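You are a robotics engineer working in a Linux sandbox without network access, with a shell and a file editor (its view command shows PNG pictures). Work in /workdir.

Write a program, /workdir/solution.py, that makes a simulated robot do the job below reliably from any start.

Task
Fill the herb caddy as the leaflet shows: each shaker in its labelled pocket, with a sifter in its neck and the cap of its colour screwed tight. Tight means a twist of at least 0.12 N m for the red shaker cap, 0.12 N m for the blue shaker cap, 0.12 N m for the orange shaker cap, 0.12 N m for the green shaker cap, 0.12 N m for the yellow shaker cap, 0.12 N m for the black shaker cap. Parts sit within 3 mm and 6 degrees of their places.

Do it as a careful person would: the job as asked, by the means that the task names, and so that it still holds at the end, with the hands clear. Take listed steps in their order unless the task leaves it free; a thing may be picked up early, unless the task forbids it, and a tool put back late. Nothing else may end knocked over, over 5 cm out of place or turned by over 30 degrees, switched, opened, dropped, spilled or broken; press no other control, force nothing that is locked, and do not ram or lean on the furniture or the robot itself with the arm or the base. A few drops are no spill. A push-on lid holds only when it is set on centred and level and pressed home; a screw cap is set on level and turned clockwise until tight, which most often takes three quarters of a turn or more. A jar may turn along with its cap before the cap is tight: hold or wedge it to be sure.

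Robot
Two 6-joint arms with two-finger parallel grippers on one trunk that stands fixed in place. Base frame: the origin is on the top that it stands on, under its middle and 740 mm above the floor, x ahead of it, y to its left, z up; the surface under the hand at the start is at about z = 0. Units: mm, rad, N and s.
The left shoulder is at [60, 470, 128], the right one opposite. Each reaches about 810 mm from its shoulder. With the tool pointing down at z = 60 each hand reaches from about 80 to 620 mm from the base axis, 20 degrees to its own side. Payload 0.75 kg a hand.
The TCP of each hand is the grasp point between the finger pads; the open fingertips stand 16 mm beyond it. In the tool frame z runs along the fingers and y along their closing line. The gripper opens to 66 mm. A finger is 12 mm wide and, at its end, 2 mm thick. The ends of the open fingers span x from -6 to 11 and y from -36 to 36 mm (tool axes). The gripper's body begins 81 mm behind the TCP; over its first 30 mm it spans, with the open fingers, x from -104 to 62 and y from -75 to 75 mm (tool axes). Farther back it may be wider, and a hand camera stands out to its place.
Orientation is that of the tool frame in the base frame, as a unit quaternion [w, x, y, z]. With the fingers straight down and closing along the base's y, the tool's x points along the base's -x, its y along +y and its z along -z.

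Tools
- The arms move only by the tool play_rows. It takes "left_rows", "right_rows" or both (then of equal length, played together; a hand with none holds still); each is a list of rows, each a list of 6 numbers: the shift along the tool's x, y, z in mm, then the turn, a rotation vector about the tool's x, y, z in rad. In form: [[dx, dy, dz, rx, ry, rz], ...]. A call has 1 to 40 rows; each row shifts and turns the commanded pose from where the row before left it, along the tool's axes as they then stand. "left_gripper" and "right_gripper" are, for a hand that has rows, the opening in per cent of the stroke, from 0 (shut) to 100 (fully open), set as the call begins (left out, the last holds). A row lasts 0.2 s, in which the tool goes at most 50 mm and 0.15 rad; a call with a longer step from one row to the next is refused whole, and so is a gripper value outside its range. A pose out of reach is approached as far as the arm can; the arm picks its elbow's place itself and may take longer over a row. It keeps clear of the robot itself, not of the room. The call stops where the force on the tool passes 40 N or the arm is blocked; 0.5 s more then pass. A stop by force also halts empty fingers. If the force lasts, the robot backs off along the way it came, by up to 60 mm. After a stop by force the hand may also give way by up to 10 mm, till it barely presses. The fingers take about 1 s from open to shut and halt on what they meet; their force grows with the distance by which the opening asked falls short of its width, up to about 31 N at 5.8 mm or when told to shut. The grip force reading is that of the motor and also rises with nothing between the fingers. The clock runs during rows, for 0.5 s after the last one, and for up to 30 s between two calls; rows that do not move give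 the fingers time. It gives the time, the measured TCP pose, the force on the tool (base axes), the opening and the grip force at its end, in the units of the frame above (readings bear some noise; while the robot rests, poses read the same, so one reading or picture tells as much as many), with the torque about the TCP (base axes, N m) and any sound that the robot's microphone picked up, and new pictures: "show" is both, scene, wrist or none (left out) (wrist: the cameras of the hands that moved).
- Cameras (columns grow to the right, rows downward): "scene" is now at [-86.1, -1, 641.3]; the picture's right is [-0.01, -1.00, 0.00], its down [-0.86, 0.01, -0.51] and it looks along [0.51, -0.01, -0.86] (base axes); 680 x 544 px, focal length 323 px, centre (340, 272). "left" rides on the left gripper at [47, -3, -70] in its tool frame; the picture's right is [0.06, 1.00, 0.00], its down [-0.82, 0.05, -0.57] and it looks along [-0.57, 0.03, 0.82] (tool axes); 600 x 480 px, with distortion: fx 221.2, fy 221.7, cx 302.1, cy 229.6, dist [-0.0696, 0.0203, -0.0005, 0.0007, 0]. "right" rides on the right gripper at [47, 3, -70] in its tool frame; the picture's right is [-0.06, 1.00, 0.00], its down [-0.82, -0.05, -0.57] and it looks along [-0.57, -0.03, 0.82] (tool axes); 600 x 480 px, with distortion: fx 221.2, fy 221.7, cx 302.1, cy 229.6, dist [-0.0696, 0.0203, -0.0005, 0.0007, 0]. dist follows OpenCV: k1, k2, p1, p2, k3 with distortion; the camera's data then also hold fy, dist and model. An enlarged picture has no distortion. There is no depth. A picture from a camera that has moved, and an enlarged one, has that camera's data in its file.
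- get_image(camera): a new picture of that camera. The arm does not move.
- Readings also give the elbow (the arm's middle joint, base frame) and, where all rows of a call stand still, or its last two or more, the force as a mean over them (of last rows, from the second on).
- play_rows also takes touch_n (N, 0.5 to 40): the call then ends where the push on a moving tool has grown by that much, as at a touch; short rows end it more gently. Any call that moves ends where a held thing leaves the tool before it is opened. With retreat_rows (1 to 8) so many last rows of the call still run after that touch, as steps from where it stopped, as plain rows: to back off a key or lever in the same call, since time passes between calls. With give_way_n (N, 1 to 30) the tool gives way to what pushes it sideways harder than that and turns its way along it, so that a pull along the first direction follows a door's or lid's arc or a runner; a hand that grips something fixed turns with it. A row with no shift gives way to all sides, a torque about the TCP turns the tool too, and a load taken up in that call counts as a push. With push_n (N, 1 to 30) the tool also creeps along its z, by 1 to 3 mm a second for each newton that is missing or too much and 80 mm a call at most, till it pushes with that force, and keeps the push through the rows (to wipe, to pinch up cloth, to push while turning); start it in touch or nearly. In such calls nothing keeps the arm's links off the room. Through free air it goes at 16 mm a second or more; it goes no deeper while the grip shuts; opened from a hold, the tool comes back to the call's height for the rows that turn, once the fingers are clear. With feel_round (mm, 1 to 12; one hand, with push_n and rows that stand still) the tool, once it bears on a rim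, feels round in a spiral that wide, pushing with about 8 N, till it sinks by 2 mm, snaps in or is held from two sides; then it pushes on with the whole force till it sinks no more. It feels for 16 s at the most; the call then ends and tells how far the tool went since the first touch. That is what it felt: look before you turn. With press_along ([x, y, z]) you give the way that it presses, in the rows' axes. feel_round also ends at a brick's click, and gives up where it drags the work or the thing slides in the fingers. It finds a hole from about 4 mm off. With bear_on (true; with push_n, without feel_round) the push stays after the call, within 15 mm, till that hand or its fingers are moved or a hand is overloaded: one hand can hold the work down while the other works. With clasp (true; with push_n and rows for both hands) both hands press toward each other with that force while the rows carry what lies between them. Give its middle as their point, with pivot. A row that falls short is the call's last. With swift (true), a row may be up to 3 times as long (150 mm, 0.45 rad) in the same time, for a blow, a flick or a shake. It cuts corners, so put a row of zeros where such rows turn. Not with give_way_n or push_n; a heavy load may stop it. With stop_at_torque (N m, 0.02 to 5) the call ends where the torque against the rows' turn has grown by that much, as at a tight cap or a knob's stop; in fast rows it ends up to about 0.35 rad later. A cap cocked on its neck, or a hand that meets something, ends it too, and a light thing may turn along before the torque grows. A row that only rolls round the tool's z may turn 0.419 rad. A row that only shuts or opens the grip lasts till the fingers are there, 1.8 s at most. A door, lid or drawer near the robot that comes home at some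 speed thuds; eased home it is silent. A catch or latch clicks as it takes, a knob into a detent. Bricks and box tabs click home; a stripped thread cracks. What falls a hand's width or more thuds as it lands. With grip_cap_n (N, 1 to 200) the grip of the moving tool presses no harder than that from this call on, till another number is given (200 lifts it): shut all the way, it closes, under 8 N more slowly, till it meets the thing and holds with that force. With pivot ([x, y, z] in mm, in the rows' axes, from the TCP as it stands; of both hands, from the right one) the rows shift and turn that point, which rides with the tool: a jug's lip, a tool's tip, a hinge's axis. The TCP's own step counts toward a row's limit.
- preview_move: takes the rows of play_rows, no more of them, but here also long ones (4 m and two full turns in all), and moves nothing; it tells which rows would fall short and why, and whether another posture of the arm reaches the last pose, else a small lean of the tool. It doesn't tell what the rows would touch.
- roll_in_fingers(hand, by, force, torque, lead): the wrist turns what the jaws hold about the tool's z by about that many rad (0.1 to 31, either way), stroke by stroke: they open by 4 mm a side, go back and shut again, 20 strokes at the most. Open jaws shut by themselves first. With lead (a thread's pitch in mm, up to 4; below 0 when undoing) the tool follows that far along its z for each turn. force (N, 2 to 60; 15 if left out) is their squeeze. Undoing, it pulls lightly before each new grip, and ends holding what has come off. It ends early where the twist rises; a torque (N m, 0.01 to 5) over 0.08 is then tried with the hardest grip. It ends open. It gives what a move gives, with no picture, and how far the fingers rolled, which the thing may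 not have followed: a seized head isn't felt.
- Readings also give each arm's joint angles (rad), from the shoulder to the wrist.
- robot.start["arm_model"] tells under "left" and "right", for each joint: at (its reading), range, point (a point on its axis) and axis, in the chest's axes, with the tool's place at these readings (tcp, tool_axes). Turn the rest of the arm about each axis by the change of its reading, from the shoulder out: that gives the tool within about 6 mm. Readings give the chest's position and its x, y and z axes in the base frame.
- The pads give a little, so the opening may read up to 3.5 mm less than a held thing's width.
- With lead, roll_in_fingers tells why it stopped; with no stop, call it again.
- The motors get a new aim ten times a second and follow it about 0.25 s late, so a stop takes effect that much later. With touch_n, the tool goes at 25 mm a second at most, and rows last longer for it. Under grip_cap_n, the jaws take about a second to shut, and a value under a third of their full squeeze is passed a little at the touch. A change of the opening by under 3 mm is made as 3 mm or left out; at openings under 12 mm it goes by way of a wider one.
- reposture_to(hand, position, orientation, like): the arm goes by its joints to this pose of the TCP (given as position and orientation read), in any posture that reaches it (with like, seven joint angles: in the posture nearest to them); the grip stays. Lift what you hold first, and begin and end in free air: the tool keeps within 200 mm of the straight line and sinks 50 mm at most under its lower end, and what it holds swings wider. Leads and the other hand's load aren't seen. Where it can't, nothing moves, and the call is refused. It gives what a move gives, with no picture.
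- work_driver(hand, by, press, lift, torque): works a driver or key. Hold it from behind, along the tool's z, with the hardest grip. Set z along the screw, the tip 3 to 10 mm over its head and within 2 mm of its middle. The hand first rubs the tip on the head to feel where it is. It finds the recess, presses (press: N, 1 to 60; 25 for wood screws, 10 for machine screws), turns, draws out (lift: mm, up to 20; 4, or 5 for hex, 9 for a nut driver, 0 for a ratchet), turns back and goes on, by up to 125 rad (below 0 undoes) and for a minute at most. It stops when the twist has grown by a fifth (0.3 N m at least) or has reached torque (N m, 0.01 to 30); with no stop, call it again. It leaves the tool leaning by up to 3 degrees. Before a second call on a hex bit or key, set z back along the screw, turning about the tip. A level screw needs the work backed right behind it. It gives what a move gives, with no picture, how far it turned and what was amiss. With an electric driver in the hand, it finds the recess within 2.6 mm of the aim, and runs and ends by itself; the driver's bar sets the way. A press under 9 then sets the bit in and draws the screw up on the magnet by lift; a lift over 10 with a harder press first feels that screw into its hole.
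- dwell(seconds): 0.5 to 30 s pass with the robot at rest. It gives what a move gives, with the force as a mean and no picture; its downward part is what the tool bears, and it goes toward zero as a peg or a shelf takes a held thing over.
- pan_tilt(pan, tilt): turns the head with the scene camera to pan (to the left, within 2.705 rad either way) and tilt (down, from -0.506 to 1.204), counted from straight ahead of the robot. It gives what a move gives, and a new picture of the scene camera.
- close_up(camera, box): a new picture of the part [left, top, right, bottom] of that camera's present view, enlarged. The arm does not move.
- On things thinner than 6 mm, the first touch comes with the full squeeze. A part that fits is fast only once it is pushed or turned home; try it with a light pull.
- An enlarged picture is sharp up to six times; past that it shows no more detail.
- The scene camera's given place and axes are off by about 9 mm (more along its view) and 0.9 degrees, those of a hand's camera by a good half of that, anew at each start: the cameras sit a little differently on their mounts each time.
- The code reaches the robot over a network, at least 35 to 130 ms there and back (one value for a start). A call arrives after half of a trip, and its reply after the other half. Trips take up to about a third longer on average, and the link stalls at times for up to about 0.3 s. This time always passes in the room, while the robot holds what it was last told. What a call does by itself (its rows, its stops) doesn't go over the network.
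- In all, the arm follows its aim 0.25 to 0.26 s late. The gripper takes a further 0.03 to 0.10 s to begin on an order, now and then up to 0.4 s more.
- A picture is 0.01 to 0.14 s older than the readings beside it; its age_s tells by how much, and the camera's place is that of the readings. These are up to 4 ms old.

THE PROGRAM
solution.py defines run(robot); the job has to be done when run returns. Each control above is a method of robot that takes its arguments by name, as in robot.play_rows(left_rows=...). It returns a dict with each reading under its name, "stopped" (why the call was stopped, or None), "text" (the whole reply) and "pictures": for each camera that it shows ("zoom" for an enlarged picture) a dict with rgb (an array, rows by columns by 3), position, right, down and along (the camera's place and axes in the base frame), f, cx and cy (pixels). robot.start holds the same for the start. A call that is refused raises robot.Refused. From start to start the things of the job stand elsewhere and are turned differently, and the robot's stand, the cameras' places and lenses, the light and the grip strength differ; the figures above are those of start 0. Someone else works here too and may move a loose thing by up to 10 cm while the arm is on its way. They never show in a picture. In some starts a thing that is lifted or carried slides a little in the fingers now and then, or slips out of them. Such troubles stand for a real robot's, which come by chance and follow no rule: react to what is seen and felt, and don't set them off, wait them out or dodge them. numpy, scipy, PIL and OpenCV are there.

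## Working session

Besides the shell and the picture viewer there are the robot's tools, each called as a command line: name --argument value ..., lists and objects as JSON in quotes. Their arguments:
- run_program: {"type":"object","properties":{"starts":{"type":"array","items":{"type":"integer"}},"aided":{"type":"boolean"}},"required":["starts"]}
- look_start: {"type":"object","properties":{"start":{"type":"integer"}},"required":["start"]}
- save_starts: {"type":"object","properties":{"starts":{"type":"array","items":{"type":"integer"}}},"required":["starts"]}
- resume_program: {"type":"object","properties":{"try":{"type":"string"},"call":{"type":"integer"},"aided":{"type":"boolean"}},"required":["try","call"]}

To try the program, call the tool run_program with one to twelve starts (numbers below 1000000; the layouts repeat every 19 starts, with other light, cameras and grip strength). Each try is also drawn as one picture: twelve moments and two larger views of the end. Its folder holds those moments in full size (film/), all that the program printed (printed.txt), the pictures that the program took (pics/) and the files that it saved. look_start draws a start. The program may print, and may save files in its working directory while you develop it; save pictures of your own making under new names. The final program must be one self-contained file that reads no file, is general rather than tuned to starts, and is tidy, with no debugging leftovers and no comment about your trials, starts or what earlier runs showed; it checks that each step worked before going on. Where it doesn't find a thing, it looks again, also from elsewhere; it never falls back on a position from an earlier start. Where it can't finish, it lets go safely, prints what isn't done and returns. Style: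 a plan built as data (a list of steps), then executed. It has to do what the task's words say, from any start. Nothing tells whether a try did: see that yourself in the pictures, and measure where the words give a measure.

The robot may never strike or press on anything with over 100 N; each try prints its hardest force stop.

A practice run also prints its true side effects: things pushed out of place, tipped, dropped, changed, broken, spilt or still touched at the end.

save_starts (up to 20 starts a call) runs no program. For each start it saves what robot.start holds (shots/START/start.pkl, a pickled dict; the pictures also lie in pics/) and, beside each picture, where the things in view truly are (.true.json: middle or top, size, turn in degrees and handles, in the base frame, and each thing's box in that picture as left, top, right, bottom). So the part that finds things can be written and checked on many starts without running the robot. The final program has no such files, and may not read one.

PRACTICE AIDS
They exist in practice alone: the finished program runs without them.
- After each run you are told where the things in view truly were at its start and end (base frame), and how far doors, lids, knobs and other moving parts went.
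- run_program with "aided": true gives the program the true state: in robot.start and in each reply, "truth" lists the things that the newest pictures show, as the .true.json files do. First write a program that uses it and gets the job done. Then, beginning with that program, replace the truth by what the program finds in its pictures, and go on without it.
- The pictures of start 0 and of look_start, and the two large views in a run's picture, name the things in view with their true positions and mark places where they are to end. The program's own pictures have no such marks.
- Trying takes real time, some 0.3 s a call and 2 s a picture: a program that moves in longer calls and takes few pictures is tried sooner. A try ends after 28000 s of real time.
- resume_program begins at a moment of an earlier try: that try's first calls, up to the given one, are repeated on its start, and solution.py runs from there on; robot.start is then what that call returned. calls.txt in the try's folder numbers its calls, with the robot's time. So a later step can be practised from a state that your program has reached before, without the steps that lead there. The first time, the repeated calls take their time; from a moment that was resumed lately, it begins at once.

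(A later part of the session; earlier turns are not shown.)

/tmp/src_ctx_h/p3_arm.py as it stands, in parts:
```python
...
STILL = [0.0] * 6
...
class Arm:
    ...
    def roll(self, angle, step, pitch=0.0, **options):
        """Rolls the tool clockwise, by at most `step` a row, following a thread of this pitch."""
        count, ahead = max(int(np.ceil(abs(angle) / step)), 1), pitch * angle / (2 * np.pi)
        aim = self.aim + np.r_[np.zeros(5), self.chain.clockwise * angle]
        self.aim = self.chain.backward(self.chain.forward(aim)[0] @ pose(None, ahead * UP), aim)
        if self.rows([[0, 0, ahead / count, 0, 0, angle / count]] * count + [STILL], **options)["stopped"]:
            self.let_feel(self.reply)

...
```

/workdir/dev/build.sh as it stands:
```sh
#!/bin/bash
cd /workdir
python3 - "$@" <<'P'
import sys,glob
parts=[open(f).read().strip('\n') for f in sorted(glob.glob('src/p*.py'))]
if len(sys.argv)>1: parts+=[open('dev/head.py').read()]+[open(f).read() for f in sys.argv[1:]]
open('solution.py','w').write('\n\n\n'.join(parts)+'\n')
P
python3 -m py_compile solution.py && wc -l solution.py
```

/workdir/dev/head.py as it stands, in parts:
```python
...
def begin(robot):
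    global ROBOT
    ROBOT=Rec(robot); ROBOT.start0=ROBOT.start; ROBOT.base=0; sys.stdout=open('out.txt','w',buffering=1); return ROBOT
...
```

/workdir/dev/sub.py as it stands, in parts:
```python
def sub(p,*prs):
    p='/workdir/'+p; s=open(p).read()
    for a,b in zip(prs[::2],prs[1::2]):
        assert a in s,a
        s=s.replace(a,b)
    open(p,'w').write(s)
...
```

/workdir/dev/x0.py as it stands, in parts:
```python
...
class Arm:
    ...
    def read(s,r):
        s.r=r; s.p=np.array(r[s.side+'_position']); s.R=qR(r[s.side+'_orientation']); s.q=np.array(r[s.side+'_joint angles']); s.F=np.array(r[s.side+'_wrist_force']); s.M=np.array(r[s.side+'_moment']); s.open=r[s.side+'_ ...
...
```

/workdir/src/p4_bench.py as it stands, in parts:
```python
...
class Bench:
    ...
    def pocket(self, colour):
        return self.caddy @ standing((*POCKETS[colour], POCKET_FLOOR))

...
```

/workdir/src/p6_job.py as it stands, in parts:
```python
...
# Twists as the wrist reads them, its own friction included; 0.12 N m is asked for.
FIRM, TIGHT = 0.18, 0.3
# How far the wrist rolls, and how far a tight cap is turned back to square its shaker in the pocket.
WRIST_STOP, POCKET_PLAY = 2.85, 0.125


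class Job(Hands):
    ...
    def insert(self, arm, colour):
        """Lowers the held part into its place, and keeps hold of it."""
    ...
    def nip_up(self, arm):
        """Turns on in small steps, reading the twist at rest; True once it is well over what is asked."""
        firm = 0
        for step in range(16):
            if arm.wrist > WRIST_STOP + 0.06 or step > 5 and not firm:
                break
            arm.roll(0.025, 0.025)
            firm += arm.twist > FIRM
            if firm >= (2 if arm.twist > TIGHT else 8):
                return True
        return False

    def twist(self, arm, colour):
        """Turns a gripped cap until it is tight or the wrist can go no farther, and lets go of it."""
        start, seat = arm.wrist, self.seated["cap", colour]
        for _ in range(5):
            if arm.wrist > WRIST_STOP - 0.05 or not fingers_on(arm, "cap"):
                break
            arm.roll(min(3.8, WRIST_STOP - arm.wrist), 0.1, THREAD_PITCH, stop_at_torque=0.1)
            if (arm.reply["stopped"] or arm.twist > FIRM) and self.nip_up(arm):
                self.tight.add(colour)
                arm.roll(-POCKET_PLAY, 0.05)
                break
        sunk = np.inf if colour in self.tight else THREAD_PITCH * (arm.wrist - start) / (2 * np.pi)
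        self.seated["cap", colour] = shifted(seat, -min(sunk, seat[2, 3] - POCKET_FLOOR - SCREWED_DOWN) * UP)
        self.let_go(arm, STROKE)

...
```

```bash
cd /workdir && sed -n '/STEP 16/,/STEP 17/p' runs/052_start152/out.txt | cut -c1-150; awk '$1>=476 && $1<=511' runs/052_start152/moves.txt | cut -c1-190; grep -l "truth\|tr(robot" dev/e*.py
```

```text
STEP 16 screw the orange cap tight call 457 t 731.1 real 1071
      see cap orange w20 [-0.7  0.3  2.1 -0.   0.1  3.7] s1.00 n91 #462
    examine ('[332.2 229.6  16.2]', 'slant 0') #461-462
      see cap orange w8 [-0.5 -0.1  0.   0.  -0.   5.5] s0.96 n94 #465
    pick ('left', 'cap', 'orange', '[332.9 229.3   2.9] y-1.3 t0.2', 42.9) #457-469
    check_caddy [ 0.3 -0.9  0.2 -0. ] #471-472
      see shaker orange w2 [-0.6  0.3  0.   0.1 -0.   0.1] s0.82 n64 #473
      see cap orange w8 [-0.   0.1  0.5  0.3 -0.1  1.3] s0.95 n75 #474
    check_held [-0.   0.1 20.6] y-37.1 t0.3 p0 #473-474
    dip ('9.9', '[ -0.5   0.1 -10.6]', [-2.5, 3.9, 0.6]) #478-479
    dip ('5.6', '[-0.  -0.2 -0.1]', [-3.0, 4.8, 6.6]) #480-481
      see cap orange w8 [ 0.  -0.2 -0.  -0.4 -0.5  0.3] s0.95 n74 #482
    check_held [ 0.2  0.1 20.6] y-37.5 t0.3 p-0 #481-482
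    lower (True, '[-0.1 -0.2  1.5 -1.   0.6]', 'r478') #475-482
    twist ('loose', '2.84') #482-487
      see cap orange w10 [ 1.2 -0.8  1.   0.1  0.1  2.9] s0.92 n89 #489
    confirm [ 0.5 -1.1 65.4] y126.1 t0.1 #487-489
      see cap orange w8 [ 0.3 -0.4  1.8  0.   0.1 -8.1] s0.94 n93 #492
    twist ('TIGHT', '1.03') #494-509
      see cap orange w10 [ 0.6  0.2  0.5  0.   0.  -3. ] s0.93 n92 #511
    confirm [ 0.3 -0.  63.5] y120.3 t0.1 #509-511
STEP 17 screw the red cap tight call 511 t 824.8 real 1315
476 766.1 play left 4 {} [359.3, 98.8, 121.3] q7 2.798 F [0.0, -1.2, 2.9] Mz 0.03 op 42.9 32.8  
477 767.2 play left 2 {} [359.4, 99.3, 121.2] q7 2.798 F [3.1, -4.1, 1.4] Mz 0.01 op 42.9 32.9  
478 768.2 play left 2 {} [358.8, 100.0, 121.2] q7 2.798 F [-1.0, 1.3, -1.2] Mz -0.01 op 42.9 33.0  
479 769.5 play left 3 {} [358.4, 100.2, 110.6] q7 2.798 F [-2.5, 3.9, 0.6] Mz 0.0 op 42.9 32.8  
480 770.8 play left 3 {} [358.7, 100.4, 103.9] q7 2.794 F [7.4, -8.2, 0.6] Mz -0.05 op 42.9 33.1  
481 772.0 play left 3 {} [358.8, 100.1, 103.7] q7 2.794 F [-3.0, 4.8, 6.6] Mz -0.01 op 42.9 32.6  
483 783.2 play left 39 {'stop_at_torque': 0.1} [358.9, 99.2, 100.8] q7 -1.0 F [-2.8, 3.4, 9.1] Mz 0.02 op 42.9 33.2  
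484 787.9 play left 20 {'stop_at_torque': 0.1} [359.9, 99.1, 99.2] q7 -2.841 F [2.8, -2.9, 12.5] Mz 0.06 op 42.9 33.2  
485 789.0 play left 2 {} [359.9, 99.1, 99.3] q7 -2.841 F [0.8, -1.2, 1.8] Mz 0.03 op 42.9 33.0  
486 790.2 play left 1 {'left_gripper': 100.0} [360.4, 98.1, 98.1] q7 -2.841 F [4.9, -5.1, 1.5] Mz -0.01 op 65.8 0.0  
487 791.6 play left 3 {} [359.7, 98.2, 130.5] q7 -2.836 F [1.4, -0.7, -3.8] Mz -0.01 op 65.8 0.0  
490 796.3 play left 18 {} [361.0, 97.4, 135.0] q7 2.791 F [4.6, -5.8, -1.3] Mz -0.03 op 65.8 0.0  
491 797.4 play left 2 {'left_gripper': 84.84848484848484} [360.2, 97.9, 124.6] q7 2.793 F [-1.4, 2.5, 0.2] Mz 0.02 op 55.9 0.0  
493 799.0 play left 4 {} [359.7, 98.4, 100.7] q7 2.789 F [0.2, -1.5, 2.5] Mz -0.02 op 55.9 0.0  
494 800.6 play left 1 {'left_gripper': 0.0} [359.5, 98.4, 99.6] q7 2.786 F [1.3, -1.1, 4.6] Mz 0.0 op 42.5 33.2  
495 809.5 play left 39 {'stop_at_torque': 0.1} [360.2, 100.3, 97.5] q7 -0.923 F [-0.3, 0.2, 0.8] Mz -0.08 op 42.5 33.3 stopped in row 38 (left hand): the torque grew by the amount asked; the
496 810.5 play left 2 {} [360.3, 100.3, 97.5] q7 -0.929 F [-1.9, 0.2, -0.2] Mz 0.07 op 42.5 32.7  
497 811.6 play left 2 {} [360.3, 100.4, 97.5] q7 -0.941 F [-0.2, -0.8, -0.6] Mz 0.16 op 42.5 32.5  
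498 812.7 play left 2 {} [360.3, 100.4, 97.5] q7 -0.96 F [-0.2, 0.3, -0.4] Mz 0.24 op 42.5 33.0  
499 813.7 play left 2 {} [360.3, 100.4, 97.5] q7 -0.986 F [1.2, -2.4, 1.3] Mz 0.25 op 42.2 32.1  
500 814.8 play left 2 {} [360.4, 100.7, 97.5] q7 -1.012 F [-2.4, 2.4, -2.1] Mz 0.25 op 42.2 32.2  
501 815.9 play left 2 {} [360.4, 100.7, 97.4] q7 -1.033 F [3.2, -4.1, 6.1] Mz 0.18 op 42.2 32.4  
502 816.9 play left 2 {} [360.4, 100.7, 97.4] q7 -1.054 F [1.9, -2.6, 1.2] Mz 0.26 op 42.2 32.2  
503 818.1 play left 2 {} [360.4, 100.7, 97.4] q7 -1.08 F [-0.7, 0.2, -1.9] Mz 0.24 op 42.2 31.8  
504 819.1 play left 2 {} [360.4, 100.7, 97.4] q7 -1.107 F [2.4, -2.9, 2.4] Mz 0.25 op 42.2 31.8  
505 820.2 play left 2 {} [360.4, 100.7, 97.4] q7 -1.127 F [1.9, -3.0, 1.0] Mz 0.27 op 42.2 32.3  
506 821.6 play left 4 {} [360.3, 100.6, 97.4] q7 -1.042 F [0.0, -0.3, -0.8] Mz -0.06 op 42.2 32.5  
507 822.7 play left 1 {'left_gripper': 100.0} [360.3, 100.6, 97.4] q7 -1.037 F [-0.2, 0.7, 0.1] Mz -0.04 op 66.0 0.1  
508 823.5 repo left 0 {} [359.4, 101.5, 97.3] q7 -1.037 F [-1.0, 0.9, -1.6] Mz -0.02 op 66.0 0.0  
509 824.8 play left 3 {} [360.1, 100.2, 133.6] q7 -1.031 F [0.7, -0.5, -3.7] Mz 0.0 op 66.0 0.1  
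dev/e1.py
dev/e10.py
dev/e11.py
dev/e12.py
dev/e14.py
dev/e15.py
dev/e3.py
dev/e4.py
dev/e5.py
dev/e6.py
dev/e7.py
```

```bash
cd /workdir && cat > dev/e21.py <<'E'
# dev only: twist against true turn
def run(robot):
    robot=begin(robot); r=robot.start
    def show(r):
        p=robot.get_image(camera='left'); T=p.get('truth') or []
        g=lambda w:[(t.get('turn'),t.get('middle')) for t in T if w in t['name']]
        print('q7 %.3f Mz %.2f op %.1f'%(r['left_joint angles'][6],r['left_moment'][2],r['left_opening']),'cap',g('orange'),'jar',g('seasoning'),'caddy',g('caddy'),r.get('heard') or '')
        return T
    print(show(r)[:2])
    r=robot.play_rows(left_rows=[[0,0,.064,0,0,.1]]*32+[STILL]); show(r)
    for i in range(34):
        r=robot.play_rows(left_rows=[[0,0,0,0,0,.04],STILL,STILL]); show(r)
    print('undo')
    for i in range(30):
        r=robot.play_rows(left_rows=[[0,0,0,0,0,-.04],STILL,STILL]); show(r)
E
dev/build.sh dev/e21.py; python3 -c "
import json,glob
f=glob.glob('/workdir/shots/*/pics/*scene*.true.json')+glob.glob('/workdir/shots/*/*true.json'); print(f[:1]); print(open(f[0]).read()[:500])"
```

```text
2310 solution.py
['/workdir/shots/3/pics/000_scene.true.json']
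{"time_s": 0.0, "things": [{"name": "bamboo herb caddy", "centre": [358.0, -83.0, 17.0], "size": [240.0, 170.0, 34.0], "yaw": 158.0, "tilt": 0, "foot_top_z": [0.0, 34.0], "box": [323, 169, 424, 274]}, {"name": "garlic shaker", "centre": [456.0, 301.0, 41.0], "size": [42.0, 42.0, 74.0], "yaw": -95.0, "tilt": 0, "foot_top_z": [4.0, 78.0], "box": [200, 166, 228, 200]}, {"name": "white sifter", "centre": [310.0, 302.0, 11.0], "size": [36.0, 36.0, 14.0], "yaw": -90.0, "tilt": 0, "foot_top_z": [4.0, 1
```

```bash
cd /workdir && sed -i "s/(t.get('turn'),t.get('middle'))/(t.get('yaw'),t.get('foot_top_z'))/" dev/e21.py && dev/build.sh dev/e21.py
```

```text
2310 solution.py
```

resume_program --try "052_start152" --call 494 --aided true

```text
start 152: the program ran to its end; ended at 899 s after 131 calls; force stops 0; side effects: hs seasoning cap is still touched; picture: runs/053_start152/film.png
truly, at the start (base frame, mm): bamboo herb caddy middle [306.0, 25.0, 17.0], turned 20.0 degrees; garlic shaker middle [407.0, 371.0, 41.0], turned -95.0 degrees; white sifter middle [261.0, 371.0, 11.0], turned -90.0 degrees; oregano shaker middle [407.0, 299.0, 41.0], turned -86.0 degrees; white sifter middle [261.0, 299.0, 11.0], turned -90.0 degrees; salt shaker middle [407.0, 227.0, 41.0], turned -82.0 degrees; white sifter middle [261.0, 227.0, 11.0], turned -90.0 degrees; chilli shaker middle [394.0, -178.0, 41.0], turned -95.0 degrees; white sifter middle [248.0, -178.0, 11.0], turned -90.0 degrees; pepper shaker middle [394.0, -250.0, 41.0], turned -86.0 degrees; white sifter middle [172.0, -294.0, 7.0], turned 154.0 degrees; seasoning shaker middle [394.0, -322.0, 41.0], turned -82.0 degrees; white sifter middle [248.0, -322.0, 11.0], turned -90.0 degrees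; red shaker cap middle [334.0, 371.0, 15.0], turned -90.0 degrees; blue shaker cap middle [334.0, 299.0, 15.0], turned -90.0 degrees; orange shaker cap middle [334.0, 227.0, 15.0], turned -90.0 degrees
truly, at the end (base frame, mm): bamboo herb caddy middle [306.0, 25.0, 17.0], turned 19.0 degrees; garlic shaker middle [244.0, -31.0, 49.0], turned -161.0 degrees; white sifter middle [388.0, 20.0, 87.0], turned -74.0 degrees; oregano shaker middle [218.0, 47.0, 49.0], turned -161.0 degrees; white sifter middle [290.0, 73.0, 87.0], turned 50.0 degrees; salt shaker middle [389.0, 20.0, 49.0], turned -70.0 degrees; chilli shaker middle [290.0, 73.0, 49.0], turned 19.0 degrees; white sifter middle [219.0, 48.0, 87.0], turned -31.0 degrees; pepper shaker middle [317.0, -6.0, 49.0], turned -71.0 degrees; white sifter middle [316.0, -5.0, 87.0], turned 104.0 degrees; seasoning shaker middle [362.0, 96.0, 50.0], turned -67.0 degrees; white sifter middle [244.0, -30.0, 87.0], turned 89.0 degrees; red shaker cap middle [334.0, 371.0, 15.0], turned -90.0 degrees; blue shaker cap middle [334.0, 299.0, 15.0], turned -90.0 degrees; orange shaker cap middle [362.0, 95.0, 87.0], turned -81.0 degrees; green shaker cap middle [321.0, -178.0, 15.0], turned -90.0 degrees
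```

```bash
cd /workdir && cut -c1-200 runs/053_start152/out.txt
```

```text
q7 2.786 Mz 0.00 op 42.5 cap [(81.0, [77.0, 100.0])] jar [(-71.0, [12.0, 86.0])] caddy [(19.0, [0.0, 34.0])] 
[{'name': 'bamboo herb caddy', 'centre': [306.0, 25.0, 17.0], 'size': [240.0, 170.0, 34.0], 'yaw': 19.0, 'tilt': 0, 'foot_top_z': [0.0, 34.0]}, {'name': 'garlic shaker', 'centre': [244.0, -31.0, 49.0]
q7 -0.405 Mz 0.05 op 42.5 cap [(-102.0, [75.0, 98.0])] jar [(-74.0, [12.0, 86.0])] caddy [(19.0, [0.0, 34.0])] 
q7 -0.445 Mz 0.06 op 42.5 cap [(-104.0, [75.0, 98.0])] jar [(-74.0, [12.0, 86.0])] caddy [(19.0, [0.0, 34.0])] 
q7 -0.483 Mz 0.05 op 42.5 cap [(-106.0, [75.0, 98.0])] jar [(-74.0, [12.0, 86.0])] caddy [(19.0, [0.0, 34.0])] 
q7 -0.522 Mz 0.04 op 42.5 cap [(-108.0, [75.0, 98.0])] jar [(-74.0, [12.0, 86.0])] caddy [(19.0, [0.0, 34.0])] 
q7 -0.560 Mz 0.08 op 42.5 cap [(-111.0, [75.0, 98.0])] jar [(-74.0, [12.0, 86.0])] caddy [(19.0, [0.0, 34.0])] 
q7 -0.602 Mz 0.07 op 42.5 cap [(-113.0, [75.0, 98.0])] jar [(-74.0, [12.0, 86.0])] caddy [(19.0, [0.0, 34.0])] 
q7 -0.641 Mz 0.06 op 42.5 cap [(-115.0, [75.0, 98.0])] jar [(-74.0, [12.0, 86.0])] caddy [(19.0, [0.0, 34.0])] 
q7 -0.677 Mz 0.05 op 42.5 cap [(-117.0, [75.0, 98.0])] jar [(-74.0, [12.0, 86.0])] caddy [(19.0, [0.0, 34.0])] 
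q7 -0.716 Mz 0.08 op 42.5 cap [(-120.0, [75.0, 98.0])] jar [(-74.0, [12.0, 86.0])] caddy [(19.0, [0.0, 34.0])] 
q7 -0.752 Mz 0.11 op 42.5 cap [(-122.0, [75.0, 98.0])] jar [(-74.0, [12.0, 86.0])] caddy [(19.0, [0.0, 34.0])] 
q7 -0.789 Mz 0.18 op 42.5 cap [(-124.0, [75.0, 98.0])] jar [(-75.0, [12.0, 86.0])] caddy [(19.0, [0.0, 34.0])] 
q7 -0.833 Mz 0.18 op 42.5 cap [(-126.0, [75.0, 97.0])] jar [(-75.0, [12.0, 86.0])] caddy [(19.0, [0.0, 34.0])] 
q7 -0.866 Mz 0.20 op 42.5 cap [(-128.0, [75.0, 97.0])] jar [(-75.0, [12.0, 86.0])] caddy [(19.0, [0.0, 34.0])] 
q7 -0.908 Mz 0.17 op 42.5 cap [(-131.0, [75.0, 97.0])] jar [(-76.0, [12.0, 86.0])] caddy [(19.0, [0.0, 34.0])] 
q7 -0.946 Mz 0.22 op 42.5 cap [(-133.0, [75.0, 97.0])] jar [(-77.0, [12.0, 86.0])] caddy [(19.0, [0.0, 34.0])] 
q7 -0.983 Mz 0.23 op 42.2 cap [(-135.0, [75.0, 97.0])] jar [(-77.0, [12.0, 86.0])] caddy [(19.0, [0.0, 34.0])] 
q7 -1.021 Mz 0.27 op 42.2 cap [(-137.0, [75.0, 97.0])] jar [(-77.0, [12.0, 86.0])] caddy [(19.0, [0.0, 34.0])] 
q7 -1.056 Mz 0.26 op 42.2 cap [(-139.0, [75.0, 97.0])] jar [(-77.0, [12.0, 86.0])] caddy [(19.0, [0.0, 34.0])] 
q7 -1.098 Mz 0.28 op 42.2 cap [(-141.0, [75.0, 97.0])] jar [(-77.0, [12.0, 86.0])] caddy [(19.0, [0.0, 34.0])] 
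q7 -1.143 Mz 0.19 op 42.2 cap [(-144.0, [75.0, 97.0])] jar [(-77.0, [12.0, 86.0])] caddy [(19.0, [0.0, 34.0])] 
q7 -1.180 Mz 0.28 op 42.0 cap [(-144.0, [75.0, 97.0])] jar [(-77.0, [12.0, 86.0])] caddy [(19.0, [0.0, 34.0])] 
q7 -1.211 Mz 0.28 op 41.8 cap [(-144.0, [75.0, 97.0])] jar [(-77.0, [12.0, 86.0])] caddy [(19.0, [0.0, 34.0])] 
q7 -1.248 Mz 0.35 op 41.8 cap [(-144.0, [75.0, 97.0])] jar [(-77.0, [12.0, 86.0])] caddy [(19.0, [0.0, 34.0])] 
q7 -1.269 Mz 0.48 op 41.6 cap [(-144.0, [75.0, 97.0])] jar [(-78.0, [12.0, 86.0])] caddy [(19.0, [0.0, 34.0])] 
q7 -1.300 Mz 0.66 op 41.6 cap [(-144.0, [75.0, 97.0])] jar [(-78.0, [12.0, 86.0])] caddy [(19.0, [0.0, 34.0])] 
q7 -1.332 Mz 0.69 op 41.6 cap [(-145.0, [75.0, 97.0])] jar [(-78.0, [12.0, 86.0])] caddy [(19.0, [0.0, 34.0])] 
q7 -1.363 Mz 0.74 op 41.6 cap [(-145.0, [75.0, 97.0])] jar [(-78.0, [12.0, 86.0])] caddy [(19.0, [0.0, 34.0])] 
q7 -1.400 Mz 0.78 op 41.8 cap [(-145.0, [75.0, 97.0])] jar [(-78.0, [12.0, 86.0])] caddy [(19.0, [0.0, 34.0])] 
q7 -1.452 Mz 0.73 op 42.0 cap [(-145.0, [75.0, 97.0])] jar [(-78.0, [12.0, 86.0])] caddy [(19.0, [0.0, 34.0])] 
q7 -1.539 Mz 0.31 op 41.8 cap [(-145.0, [75.0, 97.0])] jar [(-78.0, [12.0, 86.0])] caddy [(19.0, [0.0, 34.0])] 
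q7 -1.567 Mz 0.40 op 41.6 cap [(-144.0, [75.0, 97.0])] jar [(-78.0, [12.0, 86.0])] caddy [(19.0, [0.0, 34.0])] 
q7 -1.613 Mz 0.30 op 41.1 cap [(-144.0, [75.0, 97.0])] jar [(-78.0, [12.0, 86.0])] caddy [(19.0, [0.0, 34.0])] 
q7 -1.651 Mz 0.38 op 40.7 cap [(-144.0, [75.0, 97.0])] jar [(-78.0, [12.0, 86.0])] caddy [(19.0, [0.0, 34.0])] 
q7 -1.682 Mz 0.40 op 40.7 cap [(-144.0, [75.0, 97.0])] jar [(-78.0, [12.0, 86.0])] caddy [(19.0, [0.0, 34.0])] 
q7 -1.709 Mz 0.49 op 40.5 cap [(-144.0, [75.0, 97.0])] jar [(-78.0, [12.0, 86.0])] caddy [(19.0, [0.0, 34.0])] 
undo
q7 -1.707 Mz 0.29 op 40.5 cap [(-144.0, [75.0, 97.0])] jar [(-78.0, [12.0, 86.0])] caddy [(19.0, [0.0, 34.0])] 
q7 -1.698 Mz 0.02 op 40.5 cap [(-144.0, [75.0, 97.0])] jar [(-77.0, [12.0, 86.0])] caddy [(19.0, [0.0, 34.0])] 
q7 -1.667 Mz -0.08 op 40.5 cap [(-142.0, [75.0, 97.0])] jar [(-75.0, [12.0, 86.0])] caddy [(19.0, [0.0, 34.0])] 
q7 -1.627 Mz -0.10 op 40.5 cap [(-140.0, [75.0, 97.0])] jar [(-73.0, [12.0, 86.0])] caddy [(19.0, [0.0, 34.0])] 
q7 -1.581 Mz -0.08 op 40.5 cap [(-137.0, [75.0, 97.0])] jar [(-71.0, [12.0, 86.0])] caddy [(19.0, [0.0, 34.0])] 
q7 -1.541 Mz -0.11 op 40.5 cap [(-135.0, [75.0, 97.0])] jar [(-68.0, [12.0, 86.0])] caddy [(19.0, [0.0, 34.0])] 
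q7 -1.503 Mz -0.12 op 40.5 cap [(-133.0, [75.0, 97.0])] jar [(-66.0, [12.0, 86.0])] caddy [(19.0, [0.0, 34.0])] 
q7 -1.477 Mz -0.23 op 40.5 cap [(-131.0, [75.0, 97.0])] jar [(-65.0, [12.0, 86.0])] caddy [(19.0, [0.0, 34.0])] 
q7 -1.440 Mz -0.23 op 40.5 cap [(-129.0, [75.0, 97.0])] jar [(-64.0, [12.0, 86.0])] caddy [(19.0, [0.0, 34.0])] 
q7 -1.410 Mz -0.26 op 40.5 cap [(-128.0, [75.0, 97.0])] jar [(-64.0, [12.0, 86.0])] caddy [(19.0, [0.0, 34.0])] 
q7 -1.370 Mz -0.34 op 40.5 cap [(-125.0, [75.0, 97.0])] jar [(-64.0, [12.0, 86.0])] caddy [(19.0, [0.0, 34.0])] 
q7 -1.326 Mz -0.33 op 40.5 cap [(-123.0, [75.0, 97.0])] jar [(-64.0, [12.0, 86.0])] caddy [(19.0, [0.0, 34.0])] 
q7 -1.285 Mz -0.30 op 40.5 cap [(-120.0, [75.0, 97.0])] jar [(-64.0, [12.0, 86.0])] caddy [(19.0, [0.0, 34.0])] 
q7 -1.244 Mz -0.24 op 40.5 cap [(-118.0, [75.0, 98.0])] jar [(-64.0, [12.0, 86.0])] caddy [(19.0, [0.0, 34.0])] 
q7 -1.204 Mz -0.26 op 40.5 cap [(-116.0, [75.0, 98.0])] jar [(-64.0, [12.0, 86.0])] caddy [(19.0, [0.0, 34.0])] 
q7 -1.157 Mz -0.22 op 40.5 cap [(-113.0, [75.0, 98.0])] jar [(-64.0, [12.0, 86.0])] caddy [(19.0, [0.0, 34.0])] 
q7 -1.108 Mz -0.16 op 40.3 cap [(-110.0, [75.0, 98.0])] jar [(-64.0, [12.0, 86.0])] caddy [(19.0, [0.0, 34.0])] 
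q7 -1.070 Mz -0.15 op 40.3 cap [(-108.0, [75.0, 98.0])] jar [(-64.0, [12.0, 86.0])] caddy [(19.0, [0.0, 34.0])] 
q7 -1.028 Mz -0.15 op 40.3 cap [(-106.0, [75.0, 98.0])] jar [(-65.0, [12.0, 87.0])] caddy [(19.0, [0.0, 34.0])] 
q7 -0.991 Mz -0.24 op 40.3 cap [(-104.0, [75.0, 98.0])] jar [(-65.0, [12.0, 87.0])] caddy [(19.0, [0.0, 34.0])] 
q7 -0.948 Mz -0.14 op 40.3 cap [(-101.0, [75.0, 98.0])] jar [(-65.0, [12.0, 87.0])] caddy [(19.0, [0.0, 34.0])] 
q7 -0.902 Mz -0.08 op 40.3 cap [(-99.0, [75.0, 98.0])] jar [(-65.0, [12.0, 87.0])] caddy [(19.0, [0.0, 34.0])] 
q7 -0.867 Mz -0.20 op 40.3 cap [(-97.0, [75.0, 98.0])] jar [(-65.0, [12.0, 87.0])] caddy [(19.0, [0.0, 34.0])] 
q7 -0.827 Mz -0.14 op 40.3 cap [(-95.0, [75.0, 98.0])] jar [(-65.0, [12.0, 87.0])] caddy [(19.0, [0.0, 34.0])] 
q7 -0.784 Mz -0.11 op 40.3 cap [(-92.0, [75.0, 99.0])] jar [(-66.0, [12.0, 87.0])] caddy [(19.0, [0.0, 34.0])] 
q7 -0.747 Mz -0.15 op 40.3 cap [(-90.0, [75.0, 99.0])] jar [(-66.0, [12.0, 87.0])] caddy [(19.0, [0.0, 34.0])] 
q7 -0.705 Mz -0.10 op 40.3 cap [(-88.0, [75.0, 99.0])] jar [(-66.0, [12.0, 87.0])] caddy [(19.0, [0.0, 34.0])] 
q7 -0.668 Mz -0.05 op 40.3 cap [(-86.0, [75.0, 99.0])] jar [(-66.0, [12.0, 87.0])] caddy [(19.0, [0.0, 34.0])] 
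q7 -0.625 Mz -0.12 op 40.3 cap [(-83.0, [75.0, 99.0])] jar [(-66.0, [12.0, 87.0])] caddy [(19.0, [0.0, 34.0])] 
q7 -0.583 Mz -0.11 op 40.3 cap [(-81.0, [75.0, 99.0])] jar [(-67.0, [12.0, 87.0])] caddy [(19.0, [0.0, 34.0])] 
```

```bash
cd /workdir && python3 - <<'E'
import sys; sys.path.insert(0,'dev')
from sub import *
sub('src/p6_job.py',
'''FIRM, TIGHT = 0.18, 0.3
# How far the wrist rolls, and how far a tight cap is turned back to square its shaker in the pocket.
WRIST_STOP, POCKET_PLAY = 2.85, 0.125
''','''FIRM, TIGHT = 0.18, 0.35
# How far the wrist rolls, how far it gives for each N m, and how far a shaker turns in its pocket.
WRIST_STOP, WRIST_GIVE, POCKET_PLAY = 2.85, 0.125, 0.12
''',
'''        """Turns on in small steps, reading the twist at rest; True once it is well over what is asked."""
        firm = 0
        for step in range(16):
''','''        """Turns on in small steps, reading the twist at rest; True once it is high, or has long been firm."""
        firm = 0
        for step in range(30):
''',
'''(2 if arm.twist > TIGHT else 8)''','''(2 if arm.twist > TIGHT else 20)''',
'''        """Turns a gripped cap until it is tight or the wrist can go no farther, and lets go of it."""
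''','''        """Turns a gripped cap until it is tight or the wrist can go no farther, and lets go of it.

        The square pocket holds the shaker, which is turned back to the middle of its play at the end.
        """
''',
'''arm.roll(-POCKET_PLAY, 0.05)''','''arm.roll(-POCKET_PLAY - WRIST_GIVE * arm.twist, 0.05)''')
E
dev/build.sh dev/full.py
```

```text
2300 solution.py
```

run_program --starts '[159,160,161,162,163,164,165,166]' --aided true

```text
start 159: the program ran to its end; ended at 1305 s after 841 calls; force stops 0; side effects: none; picture: runs/054_start159/film.png
truly, at the start (base frame, mm): bamboo herb caddy middle [303.0, 30.0, 17.0], turned 170.0 degrees; garlic shaker middle [387.0, 385.0, 41.0], turned -90.0 degrees; white sifter middle [242.0, 373.0, 11.0], turned -85.0 degrees; oregano shaker middle [393.0, 313.0, 41.0], turned -81.0 degrees; white sifter middle [248.0, 301.0, 11.0], turned -85.0 degrees; salt shaker middle [399.0, 241.0, 41.0], turned -77.0 degrees; white sifter middle [254.0, 229.0, 11.0], turned -85.0 degrees; chilli shaker middle [394.0, -178.0, 41.0], turned -95.0 degrees; white sifter middle [248.0, -178.0, 11.0], turned -90.0 degrees; pepper shaker middle [394.0, -250.0, 41.0], turned -86.0 degrees; white sifter middle [175.0, -257.0, 7.0], turned 8.0 degrees; seasoning shaker middle [394.0, -322.0, 41.0], turned -82.0 degrees; white sifter middle [221.0, -324.0, 11.0], turned -134.0 degrees; red shaker cap middle [314.0, 379.0, 15.0], turned -85.0 degrees; blue shaker cap middle [320.0, 307.0, 15.0], turned -85.0 degrees; orange shaker cap middle [326.0, 235.0, 15.0], turned -85.0 degrees
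truly, at the end (base frame, mm): bamboo herb caddy middle [303.0, 30.0, 17.0], turned 170.0 degrees; garlic shaker middle [384.0, 48.0, 49.0], turned -101.0 degrees; oregano shaker middle [369.0, -32.0, 49.0], turned 170.0 degrees; salt shaker middle [233.0, 75.0, 49.0], turned 79.0 degrees; chilli shaker middle [293.0, -19.0, 49.0], turned 170.0 degrees; pepper shaker middle [309.0, 61.0, 49.0], turned 79.0 degrees; seasoning shaker middle [220.0, -6.0, 49.0], turned -10.0 degrees; red shaker cap middle [293.0, -19.0, 86.0], turned -98.0 degrees; blue shaker cap middle [233.0, 75.0, 86.0], turned 171.0 degrees; orange shaker cap middle [220.0, -6.0, 86.0], turned 178.0 degrees; green shaker cap middle [369.0, -32.0, 86.0], turned -102.0 degrees; yellow shaker cap middle [384.0, 48.0, 86.0], turned -59.0 degrees; black shaker cap middle [309.0, 61.0, 86.0], turned -55.0 degrees; first steel tray middle [319.0, 307.0, 6.0], turned -85.0 degrees; letter r block middle [294.0, 555.0, 13.0], turned -176.0 degrees; second steel tray middle [320.0, -250.0, 6.0], turned -90.0 degrees

start 160: the program ran to its end; ended at 1214 s after 772 calls; force stops 0; side effects: none; picture: runs/054_start160/film.png
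truly, at the start (base frame, mm): bamboo herb caddy middle [294.0, 54.0, 17.0], turned 86.0 degrees; garlic shaker middle [388.0, 394.0, 41.0], turned -94.0 degrees; white sifter middle [242.0, 392.0, 11.0], turned -89.0 degrees; oregano shaker middle [389.0, 322.0, 41.0], turned -85.0 degrees; white sifter middle [243.0, 320.0, 11.0], turned -89.0 degrees; salt shaker middle [391.0, 250.0, 41.0], turned -81.0 degrees; white sifter middle [245.0, 248.0, 11.0], turned -89.0 degrees; chilli shaker middle [394.0, -178.0, 41.0], turned -95.0 degrees; white sifter middle [248.0, -178.0, 11.0], turned -90.0 degrees; pepper shaker middle [394.0, -250.0, 41.0], turned -86.0 degrees; white sifter middle [163.0, -232.0, 7.0], turned -20.0 degrees; seasoning shaker middle [394.0, -322.0, 41.0], turned -82.0 degrees; white sifter middle [93.0, -306.0, 7.0], turned -126.0 degrees; red shaker cap middle [315.0, 393.0, 15.0], turned -89.0 degrees; blue shaker cap middle [316.0, 321.0, 15.0], turned -89.0 degrees; orange shaker cap middle [318.0, 249.0, 15.0], turned -89.0 degrees
truly, at the end (base frame, mm): bamboo herb caddy middle [294.0, 54.0, 17.0], turned 86.0 degrees; garlic shaker middle [321.0, -24.0, 49.0], turned 174.0 degrees; oregano shaker middle [240.0, -19.0, 49.0], turned -94.0 degrees; salt shaker middle [331.0, 127.0, 49.0], turned -94.0 degrees; chilli shaker middle [245.0, 57.0, 49.0], turned -94.0 degrees; pepper shaker middle [326.0, 51.0, 49.0], turned -94.0 degrees; seasoning shaker middle [250.0, 132.0, 49.0], turned 86.0 degrees; white sifter middle [321.0, -24.0, 87.0], turned 102.0 degrees; red shaker cap middle [245.0, 57.0, 86.0], turned 162.0 degrees; blue shaker cap middle [331.0, 127.0, 86.0], turned -176.0 degrees; orange shaker cap middle [250.0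, 132.0, 86.0], turned -144.0 degrees; green shaker cap middle [240.0, -19.0, 86.0], turned -93.0 degrees; yellow shaker cap middle [321.0, -24.0, 86.0], turned -96.0 degrees; black shaker cap middle [326.0, 51.0, 86.0], turned 31.0 degrees; first steel tray middle [315.0, 321.0, 6.0], turned -89.0 degrees; letter r block middle [294.0, 555.0, 13.0], turned -176.0 degrees

start 161: the program ran to its end; ended at 1337 s after 835 calls; force stops 0; side effects: none; picture: runs/054_start161/film.png
truly, at the start (base frame, mm): bamboo herb caddy middle [323.0, -7.0, 17.0], turned 180.0 degrees; garlic shaker middle [405.0, 384.0, 41.0], turned -95.0 degrees; white sifter middle [259.0, 385.0, 11.0], turned -90.0 degrees; oregano shaker middle [405.0, 312.0, 41.0], turned -86.0 degrees; white sifter middle [259.0, 313.0, 11.0], turned -90.0 degrees; salt shaker middle [405.0, 240.0, 41.0], turned -82.0 degrees; white sifter middle [259.0, 241.0, 11.0], turned -90.0 degrees; chilli shaker middle [394.0, -178.0, 41.0], turned -95.0 degrees; white sifter middle [248.0, -178.0, 11.0], turned -90.0 degrees; pepper shaker middle [394.0, -250.0, 41.0], turned -86.0 degrees; white sifter middle [255.0, -313.0, 11.0], turned -167.0 degrees; seasoning shaker middle [394.0, -322.0, 41.0], turned -82.0 degrees; white sifter middle [97.0, -298.0, 7.0], turned 28.0 degrees; red shaker cap middle [332.0, 384.0, 15.0], turned -90.0 degrees; blue shaker cap middle [332.0, 312.0, 15.0], turned -90.0 degrees; orange shaker cap middle [332.0, 240.0, 15.0], turned -90.0 degrees
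truly, at the end (base frame, mm): bamboo herb caddy middle [311.0, 7.0, 17.0], turned 179.0 degrees; garlic shaker middle [388.0, 38.0, 49.0], turned -92.0 degrees; oregano shaker middle [386.0, -44.0, 49.0], turned 179.0 degrees; salt shaker middle [235.0, 40.0, 49.0], turned 89.0 degrees; chilli shaker middle [310.0, -43.0, 49.0], turned 179.0 degrees; pepper shaker middle [312.0, 39.0, 49.0], turned 89.0 degrees; seasoning shaker middle [234.0, -42.0, 49.0], turned -1.0 degrees; red shaker cap middle [310.0, -43.0, 86.0], turned 17.0 degrees; blue shaker cap middle [235.0, 40.0, 86.0], turned -164.0 degrees; orange shaker cap middle [234.0, -42.0, 86.0], turned -143.0 degrees; green shaker cap middle [386.0, -44.0, 86.0], turned -85.0 degrees; yellow shaker cap middle [388.0, 38.0, 86.0], turned 33.0 degrees; black shaker cap middle [312.0, 39.0, 86.0], turned 32.0 degrees; first steel tray middle [331.0, 312.0, 6.0], turned -90.0 degrees; letter r block middle [294.0, 555.0, 13.0], turned -176.0 degrees; second steel tray middle [320.0, -250.0, 6.0], turned -90.0 degrees

start 162: the program ran to its end; ended at 1286 s after 846 calls; force stops 0; side effects: none; picture: runs/054_start162/film.png
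truly, at the start (base frame, mm): bamboo herb caddy middle [298.0, 36.0, 17.0], turned -7.0 degrees; garlic shaker middle [395.0, 361.0, 41.0], turned -96.0 degrees; white sifter middle [249.0, 363.0, 11.0], turned -91.0 degrees; oregano shaker middle [393.0, 289.0, 41.0], turned -87.0 degrees; white sifter middle [247.0, 291.0, 11.0], turned -91.0 degrees; salt shaker middle [392.0, 217.0, 41.0], turned -83.0 degrees; white sifter middle [246.0, 219.0, 11.0], turned -91.0 degrees; chilli shaker middle [400.0, -167.0, 41.0], turned -94.0 degrees; white sifter middle [254.0, -170.0, 11.0], turned -89.0 degrees; pepper shaker middle [402.0, -239.0, 41.0], turned -85.0 degrees; white sifter middle [118.0, -243.0, 7.0], turned 15.0 degrees; seasoning shaker middle [403.0, -311.0, 41.0], turned -81.0 degrees; white sifter middle [170.0, -346.0, 7.0], turned 83.0 degrees; red shaker cap middle [322.0, 362.0, 15.0], turned -91.0 degrees; blue shaker cap middle [320.0, 290.0, 15.0], turned -91.0 degrees; orange shaker cap middle [319.0, 218.0, 15.0], turned -91.0 degrees
truly, at the end (base frame, mm): bamboo herb caddy middle [258.0, 69.0, 17.0], turned -8.0 degrees; garlic shaker middle [179.0, 48.0, 49.0], turned 82.0 degrees; oregano shaker middle [189.0, 128.0, 49.0], turned 172.0 degrees; salt shaker middle [329.0, 28.0, 49.0], turned -98.0 degrees; chilli shaker middle [265.0, 119.0, 49.0], turned -8.0 degrees; pepper shaker middle [254.0, 38.0, 49.0], turned -97.0 degrees; white sifter middle [255.0, 38.0, 87.0], turned -154.0 degrees; seasoning shaker middle [340.0, 108.0, 49.0], turned -8.0 degrees; red shaker cap middle [265.0, 119.0, 86.0], turned -97.0 degrees; blue shaker cap middle [329.0, 28.0, 86.0], turned -142.0 degrees; orange shaker cap middle [340.0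, 108.0, 86.0], turned -124.0 degrees; green shaker cap middle [189.0, 128.0, 86.0], turned -89.0 degrees; yellow shaker cap middle [179.0, 48.0, 86.0], turned -75.0 degrees; black shaker cap middle [254.0, 38.0, 86.0], turned -72.0 degrees; first steel tray middle [319.0, 290.0, 6.0], turned -91.0 degrees; letter r block middle [294.0, 555.0, 13.0], turned -176.0 degrees

start 163: the program ran to its end; ended at 1332 s after 846 calls; force stops 0; side effects: none; picture: runs/054_start163/film.png
truly, at the start (base frame, mm): bamboo herb caddy middle [348.0, 35.0, 17.0], turned -78.0 degrees; garlic shaker middle [398.0, 382.0, 41.0], turned -98.0 degrees; white sifter middle [252.0, 390.0, 11.0], turned -93.0 degrees; oregano shaker middle [394.0, 310.0, 41.0], turned -89.0 degrees; white sifter middle [249.0, 318.0, 11.0], turned -93.0 degrees; salt shaker middle [390.0, 238.0, 41.0], turned -85.0 degrees; white sifter middle [245.0, 246.0, 11.0], turned -93.0 degrees; chilli shaker middle [394.0, -178.0, 41.0], turned -95.0 degrees; white sifter middle [248.0, -178.0, 11.0], turned -90.0 degrees; pepper shaker middle [394.0, -250.0, 41.0], turned -86.0 degrees; white sifter middle [109.0, -254.0, 7.0], turned 106.0 degrees; seasoning shaker middle [394.0, -322.0, 41.0], turned -82.0 degrees; white sifter middle [213.0, -328.0, 11.0], turned -175.0 degrees; red shaker cap middle [325.0, 386.0, 15.0], turned -93.0 degrees; blue shaker cap middle [321.0, 314.0, 15.0], turned -93.0 degrees; orange shaker cap middle [318.0, 242.0, 15.0], turned -93.0 degrees
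truly, at the end (base frame, mm): bamboo herb caddy middle [326.0, 12.0, 17.0], turned -79.0 degrees; garlic shaker middle [279.0, 80.0, 49.0], turned -79.0 degrees; oregano shaker middle [360.0, 96.0, 49.0], turned 98.0 degrees; salt shaker middle [310.0, -70.0, 49.0], turned 11.0 degrees; chilli shaker middle [375.0, 21.0, 49.0], turned -80.0 degrees; pepper shaker middle [294.0, 5.0, 49.0], turned -80.0 degrees; seasoning shaker middle [390.0, -53.0, 49.0], turned 101.0 degrees; red shaker cap middle [375.0, 21.0, 86.0], turned -89.0 degrees; blue shaker cap middle [310.0, -70.0, 86.0], turned 122.0 degrees; orange shaker cap middle [390.0, -53.0, 86.0], turned -144.0 degrees; green shaker cap middle [360.0, 96.0, 86.0], turned -116.0 degrees; yellow shaker cap middle [279.0, 80.0, 86.0], turned 9.0 degrees; black shaker cap middle [294.0, 5.0, 86.0], turned -122.0 degrees; first steel tray middle [320.0, 314.0, 6.0], turned -93.0 degrees; letter r block middle [294.0, 555.0, 13.0], turned -176.0 degrees; second steel tray middle [320.0, -250.0, 6.0], turned -90.0 degrees

start 164: the program ran to its end; ended at 1349 s after 899 calls; force stops 0; side effects: none; picture: runs/054_start164/film.png
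truly, at the start (base frame, mm): bamboo herb caddy middle [335.0, -14.0, 17.0], turned 28.0 degrees; garlic shaker middle [444.0, 342.0, 41.0], turned -95.0 degrees; white sifter middle [298.0, 342.0, 11.0], turned -90.0 degrees; oregano shaker middle [444.0, 270.0, 41.0], turned -86.0 degrees; white sifter middle [298.0, 270.0, 11.0], turned -90.0 degrees; salt shaker middle [444.0, 198.0, 41.0], turned -82.0 degrees; white sifter middle [298.0, 198.0, 11.0], turned -90.0 degrees; chilli shaker middle [448.0, -230.0, 41.0], turned -96.0 degrees; white sifter middle [302.0, -226.0, 11.0], turned -91.0 degrees; pepper shaker middle [447.0, -302.0, 41.0], turned -87.0 degrees; white sifter middle [272.0, -276.0, 11.0], turned 179.0 degrees; seasoning shaker middle [445.0, -374.0, 41.0], turned -83.0 degrees; white sifter middle [164.0, -288.0, 7.0], turned 176.0 degrees; red shaker cap middle [371.0, 342.0, 15.0], turned -90.0 degrees; blue shaker cap middle [371.0, 270.0, 15.0], turned -90.0 degrees; orange shaker cap middle [371.0, 198.0, 15.0], turned -90.0 degrees
truly, at the end (base frame, mm): bamboo herb caddy middle [318.0, -47.0, 17.0], turned 29.0 degrees; garlic shaker middle [268.0, -112.0, 49.0], turned 29.0 degrees; white sifter middle [269.0, -112.0, 87.0], turned -16.0 degrees; oregano shaker middle [228.0, -40.0, 49.0], turned -151.0 degrees; salt shaker middle [401.0, -37.0, 49.0], turned 119.0 degrees; chilli shaker middle [294.0, -3.0, 49.0], turned -152.0 degrees; pepper shaker middle [334.0, -75.0, 49.0], turned -151.0 degrees; white sifter middle [229.0, -40.0, 87.0], turned -15.0 degrees; seasoning shaker middle [361.0, 34.0, 49.0], turned 29.0 degrees; white sifter middle [401.0, -38.0, 87.0], turned 105.0 degrees; red shaker cap middle [294.0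, -3.0, 86.0], turned 153.0 degrees; blue shaker cap middle [401.0, -37.0, 86.0], turned -83.0 degrees; orange shaker cap middle [361.0, 34.0, 86.0], turned 167.0 degrees; green shaker cap middle [228.0, -40.0, 86.0], turned -79.0 degrees; yellow shaker cap middle [268.0, -112.0, 86.0], turned -81.0 degrees; black shaker cap middle [334.0, -75.0, 86.0], turned -90.0 degrees

start 165: the program ran to its end; ended at 1416 s after 922 calls; force stops 0; side effects: none; picture: runs/054_start165/film.png
truly, at the start (base frame, mm): bamboo herb caddy middle [355.0, 20.0, 17.0], turned -95.0 degrees; garlic shaker middle [395.0, 395.0, 41.0], turned -97.0 degrees; white sifter middle [249.0, 401.0, 11.0], turned -92.0 degrees; oregano shaker middle [392.0, 324.0, 41.0], turned -88.0 degrees; white sifter middle [246.0, 329.0, 11.0], turned -92.0 degrees; salt shaker middle [389.0, 252.0, 41.0], turned -84.0 degrees; white sifter middle [243.0, 257.0, 11.0], turned -92.0 degrees; chilli shaker middle [394.0, -178.0, 41.0], turned -95.0 degrees; white sifter middle [248.0, -178.0, 11.0], turned -90.0 degrees; pepper shaker middle [394.0, -250.0, 41.0], turned -86.0 degrees; white sifter middle [219.0, -333.0, 11.0], turned 59.0 degrees; seasoning shaker middle [394.0, -322.0, 41.0], turned -82.0 degrees; white sifter middle [139.0, -258.0, 7.0], turned -145.0 degrees; red shaker cap middle [322.0, 398.0, 15.0], turned -92.0 degrees; blue shaker cap middle [319.0, 326.0, 15.0], turned -92.0 degrees; orange shaker cap middle [316.0, 254.0, 15.0], turned -92.0 degrees
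truly, at the end (base frame, mm): bamboo herb caddy middle [348.0, 33.0, 17.0], turned -95.0 degrees; garlic shaker middle [323.0, 111.0, 49.0], turned -5.0 degrees; oregano shaker middle [404.0, 104.0, 49.0], turned 85.0 degrees; salt shaker middle [310.0, -40.0, 49.0], turned -96.0 degrees; chilli shaker middle [397.0, 29.0, 49.0], turned -95.0 degrees; pepper shaker middle [315.0, 35.0, 49.0], turned -96.0 degrees; seasoning shaker middle [391.0, -47.0, 49.0], turned 175.0 degrees; red shaker cap middle [397.0, 29.0, 86.0], turned -89.0 degrees; blue shaker cap middle [310.0, -40.0, 86.0], turned -165.0 degrees; orange shaker cap middle [391.0, -47.0, 86.0], turned 147.0 degrees; green shaker cap middle [404.0, 104.0, 86.0], turned -55.0 degrees; yellow shaker cap middle [323.0, 111.0, 86.0], turned -61.0 degrees; black shaker cap middle [315.0, 35.0, 86.0], turned -58.0 degrees; first steel tray middle [318.0, 326.0, 6.0], turned -92.0 degrees; letter r block middle [294.0, 555.0, 13.0], turned -176.0 degrees; second steel tray middle [320.0, -250.0, 6.0], turned -90.0 degrees

start 166: the program ran to its end; ended at 1347 s after 841 calls; force stops 0; side effects: none; picture: runs/054_start166/film.png
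truly, at the start (base frame, mm): bamboo herb caddy middle [292.0, 27.0, 17.0], turned -66.0 degrees; garlic shaker middle [394.0, 392.0, 41.0], turned -95.0 degrees; white sifter middle [248.0, 392.0, 11.0], turned -90.0 degrees; oregano shaker middle [394.0, 320.0, 41.0], turned -86.0 degrees; white sifter middle [248.0, 320.0, 11.0], turned -90.0 degrees; salt shaker middle [394.0, 248.0, 41.0], turned -82.0 degrees; white sifter middle [248.0, 248.0, 11.0], turned -90.0 degrees; chilli shaker middle [394.0, -178.0, 41.0], turned -95.0 degrees; white sifter middle [248.0, -178.0, 11.0], turned -90.0 degrees; pepper shaker middle [394.0, -250.0, 41.0], turned -86.0 degrees; white sifter middle [170.0, -339.0, 7.0], turned 5.0 degrees; seasoning shaker middle [394.0, -322.0, 41.0], turned -82.0 degrees; white sifter middle [256.0, -342.0, 11.0], turned 165.0 degrees; red shaker cap middle [321.0, 392.0, 15.0], turned -90.0 degrees; blue shaker cap middle [321.0, 320.0, 15.0], turned -90.0 degrees; orange shaker cap middle [321.0, 248.0, 15.0], turned -90.0 degrees
truly, at the end (base frame, mm): bamboo herb caddy middle [292.0, 27.0, 17.0], turned -66.0 degrees; garlic shaker middle [233.0, 83.0, 49.0], turned -156.0 degrees; oregano shaker middle [307.0, 116.0, 49.0], turned -66.0 degrees; salt shaker middle [295.0, -56.0, 49.0], turned -68.0 degrees; chilli shaker middle [338.0, 47.0, 49.0], turned -66.0 degrees; pepper shaker middle [263.0, 14.0, 49.0], turned 24.0 degrees; seasoning shaker middle [370.0, -23.0, 49.0], turned -156.0 degrees; red shaker cap middle [338.0, 47.0, 86.0], turned -103.0 degrees; blue shaker cap middle [295.0, -56.0, 86.0], turned -155.0 degrees; orange shaker cap middle [370.0, -23.0, 86.0], turned -161.0 degrees; green shaker cap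 middle [307.0, 116.0, 86.0], turned -40.0 degrees; yellow shaker cap middle [233.0, 83.0, 86.0], turned 9.0 degrees; black shaker cap middle [263.0, 14.0, 86.0], turned -77.0 degrees; first steel tray middle [320.0, 320.0, 6.0], turned -90.0 degrees; letter r block middle [294.0, 555.0, 13.0], turned -176.0 degrees; second steel tray middle [320.0, -250.0, 6.0], turned -90.0 degrees
```

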